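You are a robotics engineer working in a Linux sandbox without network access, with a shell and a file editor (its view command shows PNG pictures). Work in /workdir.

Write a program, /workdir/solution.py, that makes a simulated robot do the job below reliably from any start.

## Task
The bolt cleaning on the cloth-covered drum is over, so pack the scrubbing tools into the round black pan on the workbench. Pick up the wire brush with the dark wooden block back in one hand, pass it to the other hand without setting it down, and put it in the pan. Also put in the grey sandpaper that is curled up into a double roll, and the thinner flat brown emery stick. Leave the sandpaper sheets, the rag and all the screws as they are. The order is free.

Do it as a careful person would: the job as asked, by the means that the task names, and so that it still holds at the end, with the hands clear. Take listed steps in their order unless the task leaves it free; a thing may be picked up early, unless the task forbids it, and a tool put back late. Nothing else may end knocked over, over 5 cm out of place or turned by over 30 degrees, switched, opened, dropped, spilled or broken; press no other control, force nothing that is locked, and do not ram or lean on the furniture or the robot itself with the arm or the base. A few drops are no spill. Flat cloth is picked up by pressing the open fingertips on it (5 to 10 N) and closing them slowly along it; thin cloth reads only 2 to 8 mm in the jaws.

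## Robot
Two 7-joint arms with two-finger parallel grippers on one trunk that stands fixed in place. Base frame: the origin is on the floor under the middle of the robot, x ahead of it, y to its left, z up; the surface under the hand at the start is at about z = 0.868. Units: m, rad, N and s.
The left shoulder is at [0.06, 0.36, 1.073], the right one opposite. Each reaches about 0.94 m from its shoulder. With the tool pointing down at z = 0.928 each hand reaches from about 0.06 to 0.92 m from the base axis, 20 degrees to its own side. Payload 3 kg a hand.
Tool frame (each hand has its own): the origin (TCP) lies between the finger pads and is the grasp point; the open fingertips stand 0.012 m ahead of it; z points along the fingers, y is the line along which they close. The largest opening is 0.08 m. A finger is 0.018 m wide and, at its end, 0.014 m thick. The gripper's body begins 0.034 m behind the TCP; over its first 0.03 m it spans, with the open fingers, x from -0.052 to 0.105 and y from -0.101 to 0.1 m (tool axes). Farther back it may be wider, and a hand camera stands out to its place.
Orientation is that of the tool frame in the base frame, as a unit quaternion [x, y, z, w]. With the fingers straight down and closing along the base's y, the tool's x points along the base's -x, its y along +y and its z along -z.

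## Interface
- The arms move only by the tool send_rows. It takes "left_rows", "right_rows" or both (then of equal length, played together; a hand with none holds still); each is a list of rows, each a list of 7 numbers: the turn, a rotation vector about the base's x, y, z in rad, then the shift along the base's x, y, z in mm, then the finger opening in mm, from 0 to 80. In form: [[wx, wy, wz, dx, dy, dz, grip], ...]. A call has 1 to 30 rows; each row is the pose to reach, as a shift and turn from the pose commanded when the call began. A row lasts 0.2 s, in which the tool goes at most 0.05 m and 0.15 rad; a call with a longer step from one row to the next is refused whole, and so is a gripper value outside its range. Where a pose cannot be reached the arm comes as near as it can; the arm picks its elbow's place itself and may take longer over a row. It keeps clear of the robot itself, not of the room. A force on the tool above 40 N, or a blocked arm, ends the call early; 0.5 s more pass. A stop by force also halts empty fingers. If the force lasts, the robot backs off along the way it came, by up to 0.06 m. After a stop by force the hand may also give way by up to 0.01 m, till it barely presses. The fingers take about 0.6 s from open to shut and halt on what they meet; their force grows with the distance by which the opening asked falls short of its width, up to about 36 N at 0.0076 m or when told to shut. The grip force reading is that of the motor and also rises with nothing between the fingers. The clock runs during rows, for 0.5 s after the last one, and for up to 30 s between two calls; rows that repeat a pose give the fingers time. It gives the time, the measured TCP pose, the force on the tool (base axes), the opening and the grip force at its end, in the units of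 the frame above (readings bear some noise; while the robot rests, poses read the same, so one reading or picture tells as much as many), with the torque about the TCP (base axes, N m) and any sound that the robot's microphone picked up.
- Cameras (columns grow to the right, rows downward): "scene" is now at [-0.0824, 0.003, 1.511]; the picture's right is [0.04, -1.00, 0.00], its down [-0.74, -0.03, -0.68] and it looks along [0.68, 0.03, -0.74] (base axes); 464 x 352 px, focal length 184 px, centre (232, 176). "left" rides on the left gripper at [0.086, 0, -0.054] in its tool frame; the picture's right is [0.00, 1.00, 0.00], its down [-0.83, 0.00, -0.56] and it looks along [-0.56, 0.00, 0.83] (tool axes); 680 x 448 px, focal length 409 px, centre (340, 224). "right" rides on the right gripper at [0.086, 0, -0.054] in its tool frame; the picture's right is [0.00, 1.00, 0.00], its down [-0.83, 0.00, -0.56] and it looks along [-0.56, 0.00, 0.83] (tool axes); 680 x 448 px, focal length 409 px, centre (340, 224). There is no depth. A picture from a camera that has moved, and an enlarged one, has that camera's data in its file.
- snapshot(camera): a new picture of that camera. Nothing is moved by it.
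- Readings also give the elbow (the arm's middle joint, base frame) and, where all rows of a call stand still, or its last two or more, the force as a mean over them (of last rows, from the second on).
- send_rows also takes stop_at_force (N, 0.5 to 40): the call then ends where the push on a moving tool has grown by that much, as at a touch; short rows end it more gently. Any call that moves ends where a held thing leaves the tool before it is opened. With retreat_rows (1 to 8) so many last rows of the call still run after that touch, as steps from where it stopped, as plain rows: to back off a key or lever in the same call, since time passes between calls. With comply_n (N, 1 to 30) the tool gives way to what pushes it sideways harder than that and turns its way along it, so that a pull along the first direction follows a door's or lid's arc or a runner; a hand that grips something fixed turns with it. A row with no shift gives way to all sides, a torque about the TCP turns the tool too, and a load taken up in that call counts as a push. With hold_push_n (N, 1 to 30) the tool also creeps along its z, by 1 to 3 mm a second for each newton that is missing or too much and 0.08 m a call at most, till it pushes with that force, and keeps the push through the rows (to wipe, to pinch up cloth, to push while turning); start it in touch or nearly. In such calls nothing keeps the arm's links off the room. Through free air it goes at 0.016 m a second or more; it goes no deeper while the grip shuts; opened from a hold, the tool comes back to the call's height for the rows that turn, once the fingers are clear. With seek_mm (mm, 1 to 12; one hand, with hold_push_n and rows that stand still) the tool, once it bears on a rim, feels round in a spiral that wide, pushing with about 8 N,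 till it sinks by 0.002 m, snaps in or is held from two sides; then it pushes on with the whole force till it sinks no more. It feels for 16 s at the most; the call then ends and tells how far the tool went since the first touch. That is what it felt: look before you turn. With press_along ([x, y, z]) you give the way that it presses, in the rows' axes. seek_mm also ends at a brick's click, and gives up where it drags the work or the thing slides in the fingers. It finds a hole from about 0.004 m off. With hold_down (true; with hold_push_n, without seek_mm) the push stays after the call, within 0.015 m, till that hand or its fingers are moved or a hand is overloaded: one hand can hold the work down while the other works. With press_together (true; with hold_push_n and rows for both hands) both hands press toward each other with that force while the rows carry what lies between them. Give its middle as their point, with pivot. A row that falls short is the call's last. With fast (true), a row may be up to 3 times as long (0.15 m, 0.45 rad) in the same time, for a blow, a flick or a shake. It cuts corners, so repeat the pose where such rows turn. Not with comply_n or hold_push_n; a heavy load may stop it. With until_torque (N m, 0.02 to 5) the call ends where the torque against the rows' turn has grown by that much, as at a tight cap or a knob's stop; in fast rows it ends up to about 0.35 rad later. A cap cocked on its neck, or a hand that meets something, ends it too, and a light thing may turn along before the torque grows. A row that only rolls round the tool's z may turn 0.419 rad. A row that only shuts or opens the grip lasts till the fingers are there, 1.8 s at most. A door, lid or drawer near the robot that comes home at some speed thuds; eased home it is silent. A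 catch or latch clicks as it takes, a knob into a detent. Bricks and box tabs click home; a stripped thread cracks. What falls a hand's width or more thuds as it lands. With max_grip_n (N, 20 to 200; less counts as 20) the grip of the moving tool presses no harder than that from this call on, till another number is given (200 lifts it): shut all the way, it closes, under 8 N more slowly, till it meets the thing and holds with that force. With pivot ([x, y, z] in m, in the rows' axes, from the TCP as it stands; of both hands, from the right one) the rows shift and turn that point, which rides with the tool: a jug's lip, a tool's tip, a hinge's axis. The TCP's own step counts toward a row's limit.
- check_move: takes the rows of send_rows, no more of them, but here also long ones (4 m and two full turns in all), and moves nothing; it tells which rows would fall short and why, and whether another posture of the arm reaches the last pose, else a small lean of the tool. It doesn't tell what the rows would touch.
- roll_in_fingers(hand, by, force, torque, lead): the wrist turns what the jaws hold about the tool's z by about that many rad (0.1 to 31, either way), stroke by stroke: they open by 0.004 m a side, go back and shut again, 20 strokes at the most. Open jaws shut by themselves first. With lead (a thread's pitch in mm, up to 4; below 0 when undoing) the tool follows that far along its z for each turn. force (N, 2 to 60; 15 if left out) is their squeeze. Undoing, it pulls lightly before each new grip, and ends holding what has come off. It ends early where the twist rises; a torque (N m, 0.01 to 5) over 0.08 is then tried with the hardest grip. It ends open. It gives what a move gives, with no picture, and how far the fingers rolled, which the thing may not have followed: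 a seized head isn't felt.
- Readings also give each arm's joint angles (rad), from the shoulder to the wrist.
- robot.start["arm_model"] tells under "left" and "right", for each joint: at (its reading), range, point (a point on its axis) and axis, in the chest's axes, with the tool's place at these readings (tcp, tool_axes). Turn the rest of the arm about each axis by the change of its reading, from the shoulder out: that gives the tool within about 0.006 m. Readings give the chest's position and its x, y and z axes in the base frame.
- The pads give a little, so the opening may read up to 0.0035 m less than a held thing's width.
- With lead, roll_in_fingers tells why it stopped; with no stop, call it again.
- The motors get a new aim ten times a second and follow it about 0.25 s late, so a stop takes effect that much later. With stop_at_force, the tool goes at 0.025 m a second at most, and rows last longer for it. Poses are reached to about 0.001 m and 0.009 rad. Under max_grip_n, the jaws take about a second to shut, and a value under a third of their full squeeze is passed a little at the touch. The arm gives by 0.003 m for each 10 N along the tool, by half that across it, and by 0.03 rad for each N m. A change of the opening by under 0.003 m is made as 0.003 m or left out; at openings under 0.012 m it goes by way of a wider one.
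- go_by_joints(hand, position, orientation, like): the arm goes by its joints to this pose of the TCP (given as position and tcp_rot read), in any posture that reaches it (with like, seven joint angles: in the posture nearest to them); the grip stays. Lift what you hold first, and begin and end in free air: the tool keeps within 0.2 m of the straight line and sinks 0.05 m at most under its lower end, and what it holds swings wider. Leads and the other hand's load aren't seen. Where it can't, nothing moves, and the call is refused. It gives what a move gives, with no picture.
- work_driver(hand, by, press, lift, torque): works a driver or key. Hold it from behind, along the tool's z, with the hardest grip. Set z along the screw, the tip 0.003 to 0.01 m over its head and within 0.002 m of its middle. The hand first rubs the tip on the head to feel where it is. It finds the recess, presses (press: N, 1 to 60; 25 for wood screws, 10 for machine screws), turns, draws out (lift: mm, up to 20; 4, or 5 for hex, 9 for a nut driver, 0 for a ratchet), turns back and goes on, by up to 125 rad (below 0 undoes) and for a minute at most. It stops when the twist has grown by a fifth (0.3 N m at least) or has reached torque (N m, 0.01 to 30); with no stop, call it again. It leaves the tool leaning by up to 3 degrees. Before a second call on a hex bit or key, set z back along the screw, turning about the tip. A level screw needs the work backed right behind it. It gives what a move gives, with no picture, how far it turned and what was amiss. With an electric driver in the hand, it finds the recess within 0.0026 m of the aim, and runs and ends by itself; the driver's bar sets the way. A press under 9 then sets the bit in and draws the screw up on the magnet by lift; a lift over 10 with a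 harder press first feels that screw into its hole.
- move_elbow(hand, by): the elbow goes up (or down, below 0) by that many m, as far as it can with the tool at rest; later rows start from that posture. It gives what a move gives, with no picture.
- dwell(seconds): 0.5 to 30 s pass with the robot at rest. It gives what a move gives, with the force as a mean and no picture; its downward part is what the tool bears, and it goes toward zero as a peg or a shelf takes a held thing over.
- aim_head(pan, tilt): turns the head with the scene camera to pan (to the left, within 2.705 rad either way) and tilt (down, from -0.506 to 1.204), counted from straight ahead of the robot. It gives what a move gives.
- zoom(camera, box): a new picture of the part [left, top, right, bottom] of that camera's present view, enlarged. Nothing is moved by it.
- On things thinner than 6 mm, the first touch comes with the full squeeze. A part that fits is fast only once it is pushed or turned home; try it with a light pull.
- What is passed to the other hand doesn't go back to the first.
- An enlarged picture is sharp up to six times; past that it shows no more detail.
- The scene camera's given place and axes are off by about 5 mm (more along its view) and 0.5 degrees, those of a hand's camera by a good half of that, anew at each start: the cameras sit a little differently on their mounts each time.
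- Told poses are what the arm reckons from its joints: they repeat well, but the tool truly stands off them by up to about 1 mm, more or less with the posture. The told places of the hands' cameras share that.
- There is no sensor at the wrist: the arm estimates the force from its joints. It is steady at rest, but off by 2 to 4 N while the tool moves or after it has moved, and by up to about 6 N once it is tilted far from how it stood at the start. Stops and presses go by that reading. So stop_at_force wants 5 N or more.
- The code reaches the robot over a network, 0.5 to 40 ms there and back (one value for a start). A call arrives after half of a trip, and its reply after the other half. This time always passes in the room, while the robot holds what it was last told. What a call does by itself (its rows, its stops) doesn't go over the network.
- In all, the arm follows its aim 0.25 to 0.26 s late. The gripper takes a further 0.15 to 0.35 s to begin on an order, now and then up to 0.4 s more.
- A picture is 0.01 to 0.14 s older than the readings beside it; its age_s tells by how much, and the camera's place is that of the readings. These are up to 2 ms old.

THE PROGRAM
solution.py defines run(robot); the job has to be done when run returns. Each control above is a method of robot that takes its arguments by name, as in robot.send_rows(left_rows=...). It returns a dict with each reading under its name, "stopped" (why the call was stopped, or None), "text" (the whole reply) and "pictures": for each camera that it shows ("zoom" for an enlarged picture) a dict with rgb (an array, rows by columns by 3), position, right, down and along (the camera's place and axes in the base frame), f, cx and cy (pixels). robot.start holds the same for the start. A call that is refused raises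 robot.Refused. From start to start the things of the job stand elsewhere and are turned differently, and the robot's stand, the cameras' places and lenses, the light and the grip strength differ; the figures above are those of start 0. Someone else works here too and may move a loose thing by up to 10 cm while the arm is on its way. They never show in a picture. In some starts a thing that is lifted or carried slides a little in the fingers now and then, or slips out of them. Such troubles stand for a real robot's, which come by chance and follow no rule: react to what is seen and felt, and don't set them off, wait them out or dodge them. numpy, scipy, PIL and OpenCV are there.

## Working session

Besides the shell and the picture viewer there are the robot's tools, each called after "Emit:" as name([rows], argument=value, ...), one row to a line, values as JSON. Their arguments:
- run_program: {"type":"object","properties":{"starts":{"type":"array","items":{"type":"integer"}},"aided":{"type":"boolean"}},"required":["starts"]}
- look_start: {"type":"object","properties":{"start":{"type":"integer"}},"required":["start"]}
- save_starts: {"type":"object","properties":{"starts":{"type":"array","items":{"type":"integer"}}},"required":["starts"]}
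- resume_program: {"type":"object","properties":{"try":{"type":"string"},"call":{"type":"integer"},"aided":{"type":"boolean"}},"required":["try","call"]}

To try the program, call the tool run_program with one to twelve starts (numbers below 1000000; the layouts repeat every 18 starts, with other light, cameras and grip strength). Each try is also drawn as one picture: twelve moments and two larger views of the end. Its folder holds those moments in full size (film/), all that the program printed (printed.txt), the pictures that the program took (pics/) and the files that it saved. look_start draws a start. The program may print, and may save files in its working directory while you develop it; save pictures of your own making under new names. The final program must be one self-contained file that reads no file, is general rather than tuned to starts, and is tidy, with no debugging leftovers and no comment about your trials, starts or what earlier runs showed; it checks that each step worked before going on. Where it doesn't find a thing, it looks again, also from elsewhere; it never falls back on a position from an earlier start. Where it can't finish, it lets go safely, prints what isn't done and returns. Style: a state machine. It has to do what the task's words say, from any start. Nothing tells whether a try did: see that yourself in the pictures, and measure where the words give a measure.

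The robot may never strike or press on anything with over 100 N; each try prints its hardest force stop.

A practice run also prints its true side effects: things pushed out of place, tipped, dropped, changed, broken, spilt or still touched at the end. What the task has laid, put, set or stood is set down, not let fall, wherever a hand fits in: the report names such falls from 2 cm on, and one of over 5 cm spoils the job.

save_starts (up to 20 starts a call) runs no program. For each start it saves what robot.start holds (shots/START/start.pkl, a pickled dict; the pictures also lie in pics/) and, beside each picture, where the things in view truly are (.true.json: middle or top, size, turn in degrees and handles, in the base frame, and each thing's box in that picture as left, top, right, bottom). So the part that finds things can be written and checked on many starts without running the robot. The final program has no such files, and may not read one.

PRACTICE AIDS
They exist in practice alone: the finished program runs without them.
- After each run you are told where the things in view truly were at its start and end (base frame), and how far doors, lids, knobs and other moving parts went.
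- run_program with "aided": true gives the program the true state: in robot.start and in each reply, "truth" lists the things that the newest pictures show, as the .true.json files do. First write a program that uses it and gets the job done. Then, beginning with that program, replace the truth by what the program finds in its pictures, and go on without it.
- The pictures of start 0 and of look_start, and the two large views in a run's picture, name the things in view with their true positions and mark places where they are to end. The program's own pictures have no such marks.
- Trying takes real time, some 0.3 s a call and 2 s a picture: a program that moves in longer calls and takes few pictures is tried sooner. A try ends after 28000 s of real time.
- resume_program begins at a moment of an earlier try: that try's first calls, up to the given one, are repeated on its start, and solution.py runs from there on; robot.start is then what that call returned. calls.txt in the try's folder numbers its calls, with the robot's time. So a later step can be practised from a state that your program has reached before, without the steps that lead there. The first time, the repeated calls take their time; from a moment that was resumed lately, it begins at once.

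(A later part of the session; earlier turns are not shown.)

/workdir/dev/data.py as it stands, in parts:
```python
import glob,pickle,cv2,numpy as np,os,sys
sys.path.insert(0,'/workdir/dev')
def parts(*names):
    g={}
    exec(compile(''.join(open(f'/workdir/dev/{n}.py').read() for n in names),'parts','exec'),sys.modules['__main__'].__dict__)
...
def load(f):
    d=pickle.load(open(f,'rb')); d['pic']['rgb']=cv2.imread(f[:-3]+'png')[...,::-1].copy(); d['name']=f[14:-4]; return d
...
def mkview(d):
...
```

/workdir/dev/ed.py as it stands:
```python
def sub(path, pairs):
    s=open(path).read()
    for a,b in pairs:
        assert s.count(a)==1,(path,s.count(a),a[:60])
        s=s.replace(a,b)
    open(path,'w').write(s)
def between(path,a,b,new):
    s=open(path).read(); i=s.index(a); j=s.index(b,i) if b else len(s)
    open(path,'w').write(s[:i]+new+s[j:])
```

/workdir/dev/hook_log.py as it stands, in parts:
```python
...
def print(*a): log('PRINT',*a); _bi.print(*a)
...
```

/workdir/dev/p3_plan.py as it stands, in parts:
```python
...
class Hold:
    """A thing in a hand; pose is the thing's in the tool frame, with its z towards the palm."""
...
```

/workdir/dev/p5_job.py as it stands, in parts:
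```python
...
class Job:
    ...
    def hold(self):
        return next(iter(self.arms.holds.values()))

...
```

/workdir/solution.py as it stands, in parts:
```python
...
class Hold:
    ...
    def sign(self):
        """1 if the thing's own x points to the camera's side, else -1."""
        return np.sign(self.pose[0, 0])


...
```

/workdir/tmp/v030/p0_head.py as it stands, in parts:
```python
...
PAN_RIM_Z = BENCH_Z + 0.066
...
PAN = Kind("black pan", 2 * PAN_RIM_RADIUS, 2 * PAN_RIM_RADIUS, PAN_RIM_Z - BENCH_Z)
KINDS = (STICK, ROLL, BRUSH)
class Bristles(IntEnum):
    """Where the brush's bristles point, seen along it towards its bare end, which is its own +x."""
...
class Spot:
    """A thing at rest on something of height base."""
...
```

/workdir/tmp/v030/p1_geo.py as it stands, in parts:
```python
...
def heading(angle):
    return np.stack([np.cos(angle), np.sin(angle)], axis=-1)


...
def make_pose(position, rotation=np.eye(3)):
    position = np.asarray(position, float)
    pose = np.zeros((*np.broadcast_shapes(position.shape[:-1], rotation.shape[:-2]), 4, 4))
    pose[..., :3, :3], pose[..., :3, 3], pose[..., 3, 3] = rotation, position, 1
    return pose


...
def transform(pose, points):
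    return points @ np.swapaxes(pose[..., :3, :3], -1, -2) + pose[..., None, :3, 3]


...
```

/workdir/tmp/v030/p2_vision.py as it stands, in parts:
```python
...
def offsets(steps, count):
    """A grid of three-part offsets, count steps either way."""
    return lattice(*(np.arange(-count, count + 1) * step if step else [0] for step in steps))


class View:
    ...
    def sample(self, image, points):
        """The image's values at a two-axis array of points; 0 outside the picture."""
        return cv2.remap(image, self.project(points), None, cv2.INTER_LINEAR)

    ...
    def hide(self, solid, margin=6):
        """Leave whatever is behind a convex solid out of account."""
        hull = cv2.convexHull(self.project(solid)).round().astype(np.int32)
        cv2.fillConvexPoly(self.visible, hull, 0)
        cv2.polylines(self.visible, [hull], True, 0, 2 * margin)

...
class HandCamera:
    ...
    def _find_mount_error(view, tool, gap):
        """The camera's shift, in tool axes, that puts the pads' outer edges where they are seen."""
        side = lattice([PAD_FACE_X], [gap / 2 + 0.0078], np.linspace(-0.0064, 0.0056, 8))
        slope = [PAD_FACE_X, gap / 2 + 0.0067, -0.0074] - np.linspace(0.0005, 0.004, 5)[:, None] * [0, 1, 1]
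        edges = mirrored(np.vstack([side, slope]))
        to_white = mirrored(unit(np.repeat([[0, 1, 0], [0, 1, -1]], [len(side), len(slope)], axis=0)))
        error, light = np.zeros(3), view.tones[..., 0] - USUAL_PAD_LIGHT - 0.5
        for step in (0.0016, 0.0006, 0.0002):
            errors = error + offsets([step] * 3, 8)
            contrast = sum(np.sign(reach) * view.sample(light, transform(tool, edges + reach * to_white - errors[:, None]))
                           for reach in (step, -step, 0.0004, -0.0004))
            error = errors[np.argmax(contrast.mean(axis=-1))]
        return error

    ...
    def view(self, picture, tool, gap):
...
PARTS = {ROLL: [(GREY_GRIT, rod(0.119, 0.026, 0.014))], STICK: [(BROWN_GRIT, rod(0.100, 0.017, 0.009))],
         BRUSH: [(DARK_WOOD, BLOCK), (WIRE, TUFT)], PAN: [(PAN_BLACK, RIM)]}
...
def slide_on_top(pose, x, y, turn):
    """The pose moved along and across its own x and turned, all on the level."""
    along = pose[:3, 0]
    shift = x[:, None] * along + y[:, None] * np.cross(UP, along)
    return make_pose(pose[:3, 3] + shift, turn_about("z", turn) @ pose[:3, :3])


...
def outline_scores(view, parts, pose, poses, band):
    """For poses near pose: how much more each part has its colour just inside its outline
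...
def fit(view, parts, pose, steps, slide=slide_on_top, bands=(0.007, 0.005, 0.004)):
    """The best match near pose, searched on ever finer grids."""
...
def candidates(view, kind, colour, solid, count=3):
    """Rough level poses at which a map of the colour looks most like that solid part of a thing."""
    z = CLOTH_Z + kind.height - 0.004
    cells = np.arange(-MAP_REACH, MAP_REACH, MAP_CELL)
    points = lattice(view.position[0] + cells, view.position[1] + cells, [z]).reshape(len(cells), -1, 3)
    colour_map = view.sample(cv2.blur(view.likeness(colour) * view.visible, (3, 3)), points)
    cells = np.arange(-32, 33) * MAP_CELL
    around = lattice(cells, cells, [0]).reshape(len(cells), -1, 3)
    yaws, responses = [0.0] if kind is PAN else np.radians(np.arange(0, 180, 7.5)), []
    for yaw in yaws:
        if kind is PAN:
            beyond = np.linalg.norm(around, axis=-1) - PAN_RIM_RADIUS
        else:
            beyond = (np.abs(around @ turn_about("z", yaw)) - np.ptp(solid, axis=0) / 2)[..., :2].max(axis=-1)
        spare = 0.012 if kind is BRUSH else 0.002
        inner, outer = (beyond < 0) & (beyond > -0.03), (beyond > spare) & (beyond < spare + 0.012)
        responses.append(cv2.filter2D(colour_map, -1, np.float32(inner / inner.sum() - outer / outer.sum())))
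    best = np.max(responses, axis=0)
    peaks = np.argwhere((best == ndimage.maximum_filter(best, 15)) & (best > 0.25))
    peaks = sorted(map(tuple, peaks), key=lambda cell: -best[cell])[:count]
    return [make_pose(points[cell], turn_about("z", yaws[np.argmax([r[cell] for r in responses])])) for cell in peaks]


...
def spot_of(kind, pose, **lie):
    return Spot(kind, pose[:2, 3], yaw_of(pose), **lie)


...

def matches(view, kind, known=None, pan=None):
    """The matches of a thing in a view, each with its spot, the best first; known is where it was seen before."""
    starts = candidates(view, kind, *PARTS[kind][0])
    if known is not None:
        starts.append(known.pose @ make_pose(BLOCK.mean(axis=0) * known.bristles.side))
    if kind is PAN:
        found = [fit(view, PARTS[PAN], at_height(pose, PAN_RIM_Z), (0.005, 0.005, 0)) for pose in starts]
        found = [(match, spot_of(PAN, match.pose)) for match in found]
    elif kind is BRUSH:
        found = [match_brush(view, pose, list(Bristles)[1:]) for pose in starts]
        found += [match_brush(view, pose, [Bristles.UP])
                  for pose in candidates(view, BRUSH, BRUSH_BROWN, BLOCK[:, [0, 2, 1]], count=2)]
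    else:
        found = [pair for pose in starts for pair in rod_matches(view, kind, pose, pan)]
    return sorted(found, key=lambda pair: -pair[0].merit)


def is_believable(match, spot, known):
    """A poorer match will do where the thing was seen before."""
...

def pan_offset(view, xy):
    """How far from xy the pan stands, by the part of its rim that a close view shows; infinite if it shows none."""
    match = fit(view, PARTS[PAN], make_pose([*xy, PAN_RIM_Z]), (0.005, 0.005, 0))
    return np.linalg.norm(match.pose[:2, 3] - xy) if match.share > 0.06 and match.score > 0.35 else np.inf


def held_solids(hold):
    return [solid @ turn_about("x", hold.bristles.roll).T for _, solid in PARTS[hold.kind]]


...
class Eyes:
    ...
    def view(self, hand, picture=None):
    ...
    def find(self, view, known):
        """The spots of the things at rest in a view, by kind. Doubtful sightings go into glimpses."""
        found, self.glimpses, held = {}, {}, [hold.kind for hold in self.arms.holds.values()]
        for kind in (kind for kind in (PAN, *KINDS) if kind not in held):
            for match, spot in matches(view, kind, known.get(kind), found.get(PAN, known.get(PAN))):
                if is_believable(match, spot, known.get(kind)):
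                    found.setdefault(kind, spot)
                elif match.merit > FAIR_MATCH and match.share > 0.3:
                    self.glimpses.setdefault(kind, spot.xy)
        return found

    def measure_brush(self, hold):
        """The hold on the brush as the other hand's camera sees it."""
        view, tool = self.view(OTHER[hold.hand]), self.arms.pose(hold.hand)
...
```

```bash
cd /workdir && cat dev/data.py && cat > dev/tpan.py <<'E'
import sys; sys.path.insert(0,'/workdir/dev')
from data import *
parts('p0_head','p1_geo','p2_vision','p3_plan')
rng=np.random.default_rng(0); KN={k.name:k for k in KINDS}
for f in sorted(sum([glob.glob(f'/workdir/runs/{a}*/v*{sys.argv[1]}*.pkl') for a in sys.argv[2:]],[])):
    d=load(f); h=d['hand']
    if h not in d['holds'] or d['holds'][h][0]!='wire brush': continue
    n,pose,b=d['holds'][h]; hold=Hold(KN[n],h,pose,Bristles(b))
    v=mkview(d); tool=make_pose(d['reading'][h+'_position'],Rotation.from_quat(d['reading'][h+'_tcp_rot']).as_matrix())
    for s in held_solids(hold): v.hide(transform(tool@hold.pose,s),margin=14)
    t=np.array(d['truth']['black drain pan']['centre'][:2]); out=[]
    for k in range(3):
        known=Spot(PAN,t+rng.uniform(0.03,0.1)*heading(rng.uniform(0,7)),0.)
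        m,p=matches(v,PAN,known)[0]
        out.append('%.2f %.2f e%3.0f %s'%(m.score,m.share,np.linalg.norm(p.xy-t)*1000,'YES' if is_believable(m,p,known) else ' - '))
    print(d['name'][4:],' | '.join(out))
E
python - <<'E'
import sys; sys.path.insert(0,'/workdir/dev')
from ed import *
sub('dev/p2_vision.py',[('''def matches(view, kind, known=None, pan=None):
''','''def rim_near(view, xy):
    """A rough pose for the pan's rim around xy; unlike a map of its colour, this needs only an arc of it in sight."""
    pose = make_pose([*xy, PAN_RIM_Z])
    poses = slide_on_top(pose, *offsets((0.01, 0.01, 0), 12).T)
    return poses[np.argmax(outline_scores(view, PARTS[PAN], pose, poses, 0.012)[0])]


def matches(view, kind, known=None, pan=None):
'''),('''    if kind is PAN:
        found = [fit(''','''    if kind is PAN:
        starts += [] if known is None else [rim_near(view, known.xy)]
        found = [fit(''')])
E
python dev/tpan.py FIND_PAN 035;  python dev/tpan.py CARRY 035
```

```text
import glob,pickle,cv2,numpy as np,os,sys
sys.path.insert(0,'/workdir/dev')
def parts(*names):
    g={}
    exec(compile(''.join(open(f'/workdir/dev/{n}.py').read() for n in names),'parts','exec'),sys.modules['__main__'].__dict__)
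N={'roll':'curled sandpaper roll','stick':'rolled emery stick','brush':'wire brush','pan':'black drain pan'}
def files(pat='*',runs=('004','005','011')):
    return [f for r in runs for f in sorted(glob.glob(f'/workdir/runs/{r}_start*/v{pat}.pkl')) if not ('005_start0/' in f and int(os.path.basename(f)[1:3])>8)]
def load(f):
    d=pickle.load(open(f,'rb')); d['pic']['rgb']=cv2.imread(f[:-3]+'png')[...,::-1].copy(); d['name']=f[14:-4]; return d
def shots(hands=('left','right')):
    import json
    for s in sorted(int(x) for x in os.listdir('/workdir/shots')):
        st=pickle.load(open(f'/workdir/shots/{s}/start.pkl','rb')); T={}
        for c in('scene','left','right'):
            for t in json.load(open(f'/workdir/shots/{s}/pics/000_{c}.true.json'))['things']:
                if t['name'] in N.values(): T[t['name']]=dict(t,fresh=True)
        for h in hands: yield dict(pic=st['pictures'][h],hand=h,truth=T,reading=st,holds={},kind=None,name=f's{s}/v00_START_{h[0]}')
_cams={}
def mkview(d):
    G=sys.modules['__main__']; h=d['hand']
    def tg(x): return G.make_pose(x['reading'][h+'_position'],G.Rotation.from_quat(x['reading'][h+'_tcp_rot']).as_matrix()),x['reading'][h+'_finger_gap']
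    run=d['name'].split('/')[0]
    if (run,h) not in _cams:
        d0=d if run[0]=='s' else load(sorted(glob.glob(f'/workdir/runs/{run}/v*_{h[0]}.pkl'))[0])
        _cams[run,h]=G.HandCamera(d0['pic'],*tg(d0))
    tool,gap=tg(d); v=_cams[run,h].view(d['pic'],tool,gap); d['tool']=tool
    if h in d['holds']:
        name,pose,b=d['holds'][h]; kind=[k for k in G.KINDS if k.name==name][0]
        for _,s in G.PARTS[kind]: v.hide(G.transform(tool@pose,s@G.turn_about('x',G.Bristles(b).roll).T),14)
    return v
start385/v32_FIND_PAN_l 0.90 0.25 e  3  -  | 0.90 0.26 e  4  -  | 0.90 0.26 e  4  - 
start385/v33_FIND_PAN_l 0.84 0.09 e  4  -  | 0.83 0.09 e  6  -  | 0.84 0.09 e  4  - 
start385/v34_FIND_PAN_l 0.00 0.00 e 65  -  | 0.33 0.20 e178  -  | 0.15 0.02 e 77  - 
start385/v35_FIND_PAN_l 0.98 0.16 e  3  -  | 0.97 0.16 e  3  -  | 0.97 0.16 e  3  - 
start385/v36_FIND_PAN_l 0.98 0.22 e  2  -  | 0.98 0.22 e  2  -  | 0.99 0.22 e  2  - 
start385/v37_FIND_PAN_l 0.92 0.27 e  1  -  | 0.92 0.27 e  1  -  | 0.92 0.27 e  1  - 
start385/v38_FIND_PAN_l 0.90 0.18 e  2  -  | 0.90 0.18 e  2  -  | 0.91 0.18 e  2  - 
start385/v39_FIND_PAN_l 0.91 0.16 e  3  -  | 0.90 0.16 e  3  -  | 0.91 0.15 e  4  - 
start385/v40_FIND_PAN_l 0.93 0.05 e  7  -  | 0.92 0.05 e 13  -  | 0.69 0.05 e 30  - 
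start385/v41_FIND_PAN_l 0.73 0.30 e  5  -  | 0.75 0.30 e  5 YES | 0.73 0.30 e  5  - 
start385/v42_FIND_PAN_l 0.00 0.00 e 37  -  | 0.25 0.02 e 20  -  | 0.16 0.02 e 38  - 
start385/v43_FIND_PAN_l 0.48 0.22 e637  -  | 0.48 0.22 e637  -  | 0.48 0.22 e637  - 
start385/v44_FIND_PAN_l 0.00 0.00 e 34  -  | 0.00 0.00 e 87  -  | 0.00 0.00 e 42  - 
start385/v45_FIND_PAN_l 0.00 0.00 e122  -  | 0.00 0.00 e112  -  | 0.00 0.00 e 74  - 
start385/v46_FIND_PAN_l 0.00 0.00 e 76  -  | 0.00 0.00 e 55  -  | 0.00 0.00 e 58  - 
start387/v31_FIND_PAN_l 0.81 0.40 e  3 YES | 0.82 0.40 e  4 YES | 0.82 0.40 e  3 YES
start388/v32_FIND_PAN_l 0.97 0.32 e  1 YES | 0.97 0.32 e  1 YES | 0.97 0.32 e  2 YES
start388/v33_FIND_PAN_l 0.00 0.00 e 63  -  | 0.34 0.20 e115  -  | 0.00 0.00 e 37  - 
start388/v34_FIND_PAN_l 0.00 0.00 e 20  -  | 0.00 0.00 e 50  -  | 0.00 0.00 e 59  - 
start388/v35_FIND_PAN_l 0.99 0.39 e  1 YES | 0.99 0.39 e  1 YES | 0.99 0.39 e  1 YES
start391/v39_FIND_PAN_l 0.57 0.28 e  3  -  | 0.57 0.28 e  3  -  | 0.54 0.27 e  3  - 
start391/v40_FIND_PAN_l 0.63 0.21 e  3  -  | 0.64 0.21 e  3  -  | 0.62 0.21 e  1  - 
start391/v41_FIND_PAN_l 0.17 0.25 e 86  -  | 0.00 0.00 e 73  -  | 0.15 0.19 e 74  - 
start391/v42_FIND_PAN_l 0.57 0.32 e  6  -  | 0.73 0.27 e  3  -  | 0.73 0.27 e  3  - 
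start391/v43_FIND_PAN_l 0.97 0.26 e  1  -  | 0.96 0.26 e  1  -  | 0.96 0.26 e  1  - 
start391/v44_FIND_PAN_l 0.87 0.36 e  2 YES | 0.87 0.36 e  2 YES | 0.87 0.36 e  2 YES
start393/v36_FIND_PAN_l 0.99 0.20 e  1  -  | 1.00 0.20 e  1  -  | 1.00 0.20 e  1  - 
start393/v37_FIND_PAN_l 0.00 0.00 e 40  -  | 0.00 0.02 e 80  -  | 1.00 0.13 e  1  - 
start393/v38_FIND_PAN_l 0.92 0.31 e  1 YES | 0.93 0.31 e  1 YES | 0.93 0.31 e  1 YES
start393/v39_FIND_PAN_l 0.99 0.27 e  3  -  | 0.99 0.27 e  3  -  | 0.99 0.27 e  3  - 
start393/v40_FIND_PAN_l 0.98 0.34 e  1 YES | 0.98 0.34 e  1 YES | 0.98 0.34 e  1 YES
start397/v32_FIND_PAN_l 0.67 0.56 e  3  -  | 0.67 0.56 e  3  -  | 0.68 0.56 e  3  - 
start397/v33_FIND_PAN_l 0.71 0.49 e  3 YES | 0.72 0.49 e  3 YES | 0.71 0.49 e  3 YES
start397/v34_FIND_PAN_l -0.00 0.02 e 68  -  | 0.00 0.00 e 39  -  | -0.00 0.09 e 65  - 
start397/v35_FIND_PAN_l 0.76 0.48 e  2 YES | 0.76 0.48 e  2 YES | 0.76 0.48 e  2 YES
start385/v31_CARRY_l 0.98 0.27 e  1  -  | 0.97 0.27 e  1  -  | 0.98 0.27 e  1  - 
start385/v51_CARRY_l 0.98 0.36 e  1 YES | 0.99 0.36 e  1 YES | 0.98 0.36 e  1 YES
start387/v30_CARRY_l 0.96 0.12 e  4  -  | 0.86 0.15 e  2  -  | 0.43 0.28 e135  - 
start387/v32_CARRY_l 0.90 0.40 e  2 YES | 0.92 0.40 e  1 YES | 0.90 0.40 e  1 YES
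start388/v31_CARRY_l 0.78 0.27 e  3  -  | 0.77 0.26 e  3  -  | 0.78 0.27 e  4  - 
start388/v36_CARRY_l 0.85 0.59 e  3 YES | 0.84 0.59 e  3 YES | 0.85 0.59 e  3 YES
start391/v38_CARRY_l 0.33 0.19 e 47  -  | 0.78 0.14 e 17  -  | 0.31 0.22 e 51  - 
start391/v45_CARRY_l 0.92 0.30 e  2  -  | 0.93 0.30 e  2  -  | 0.95 0.30 e  2  - 
start393/v35_CARRY_l 0.96 0.14 e  3  -  | 0.96 0.14 e  3  -  | 0.93 0.15 e  2  - 
start393/v41_CARRY_l 1.00 0.34 e  1 YES | 0.99 0.35 e  2 YES | 0.99 0.35 e  2 YES
start397/v31_CARRY_l 0.54 0.33 e  3  -  | 0.52 0.33 e  2  -  | 0.53 0.33 e  3  - 
start397/v36_CARRY_l 0.62 0.56 e  3  -  | 0.62 0.56 e  3  -  | 0.61 0.56 e  3  - 
```

```bash
cd /workdir && python - <<'E'
import sys; sys.path.insert(0,'/workdir/dev')
from ed import *
between('dev/p2_vision.py','def rim_near(','def matches(','')
sub('dev/p2_vision.py',[('''        starts += [] if known is None else [rim_near(view, known.xy)]
''',''),('''def pan_offset(view, xy):
''','''def half_hidden_pan(view, xy):
    """The pan's spot around xy, from such arcs of its rim as show beside a held thing, or None."""
    pose = make_pose([*xy, PAN_RIM_Z])
    poses = slide_on_top(pose, *offsets((0.01, 0.01, 0), 12).T)
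    rough = poses[np.argmax(outline_scores(view, PARTS[PAN], pose, poses, 0.012)[0])]
    match = fit(view, PARTS[PAN], rough, (0.005, 0.005, 0))
    return spot_of(PAN, match.pose) if match.share > 0.15 and match.score > 0.52 else None


def pan_offset(view, xy):
'''),('''                    self.glimpses.setdefault(kind, spot.xy)
        return found
''','''                    self.glimpses.setdefault(kind, spot.xy)
        if held and PAN not in found and known.get(PAN):
            found[PAN] = half_hidden_pan(view, known[PAN].xy)
        return {kind: spot for kind, spot in found.items() if spot}
''')])
E
./build.sh final; awk 'length>120{print FILENAME": "FNR": "length}' dev/p*.py; python - <<'E'
import ast,re,collections
s=open('/workdir/solution.py').read(); t=ast.parse(s)
words=collections.Counter(re.findall(r'[A-Za-z_]\w*',s))
for n in ast.walk(t):
    if isinstance(n,(ast.FunctionDef,ast.ClassDef)) and words[n.name]<2: print('unused',n.name)
    if isinstance(n,ast.Name) and isinstance(n.ctx,ast.Store) and words[n.id]<2: print('unused',n.id)
    if isinstance(n,ast.Attribute) and isinstance(n.ctx,ast.Store) and words[n.attr]<2: print('unused',n.attr)
    if isinstance(n,ast.FunctionDef):
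        st={x.id for x in ast.walk(n) if isinstance(x,ast.Name) and isinstance(x.ctx,ast.Store)}|{a.arg for a in n.args.args}
        ld={x.id for x in ast.walk(n) if isinstance(x,ast.Name) and isinstance(x.ctx,ast.Load)}
        if st-ld-{'_','self'}: print(n.name,st-ld)
E
```

```text
dev/p2_vision.py: 93: 123
unused yellow
unused LEFT
unused RIGHT
```

```bash
cd /workdir && python - <<'E'
import sys; sys.path.insert(0,'/workdir/dev')
from ed import *
sub('dev/p2_vision.py',[('''            contrast = sum(np.sign(reach) * view.sample(light, transform(tool, edges + reach * to_white - errors[:, None]))
''','''            moved = edges - errors[:, None]
            contrast = sum(np.sign(reach) * view.sample(light, transform(tool, moved + reach * to_white))
''')])
E
./build.sh final; mkdir -p tmp/v036 && cp dev/p*.py solution.py tmp/v036/; grep -n -i -e 'open(' -e truth -e 'log(' -e pickle -e imwrite -e debug solution.py; wc -l solution.py; md5sum solution.py
```

```text
263:        red, green, blue = cv2.split(np.log(rgb + 4))
1721 solution.py
d0886b671a5be74ca5c92c73352ef0be  solution.py
```

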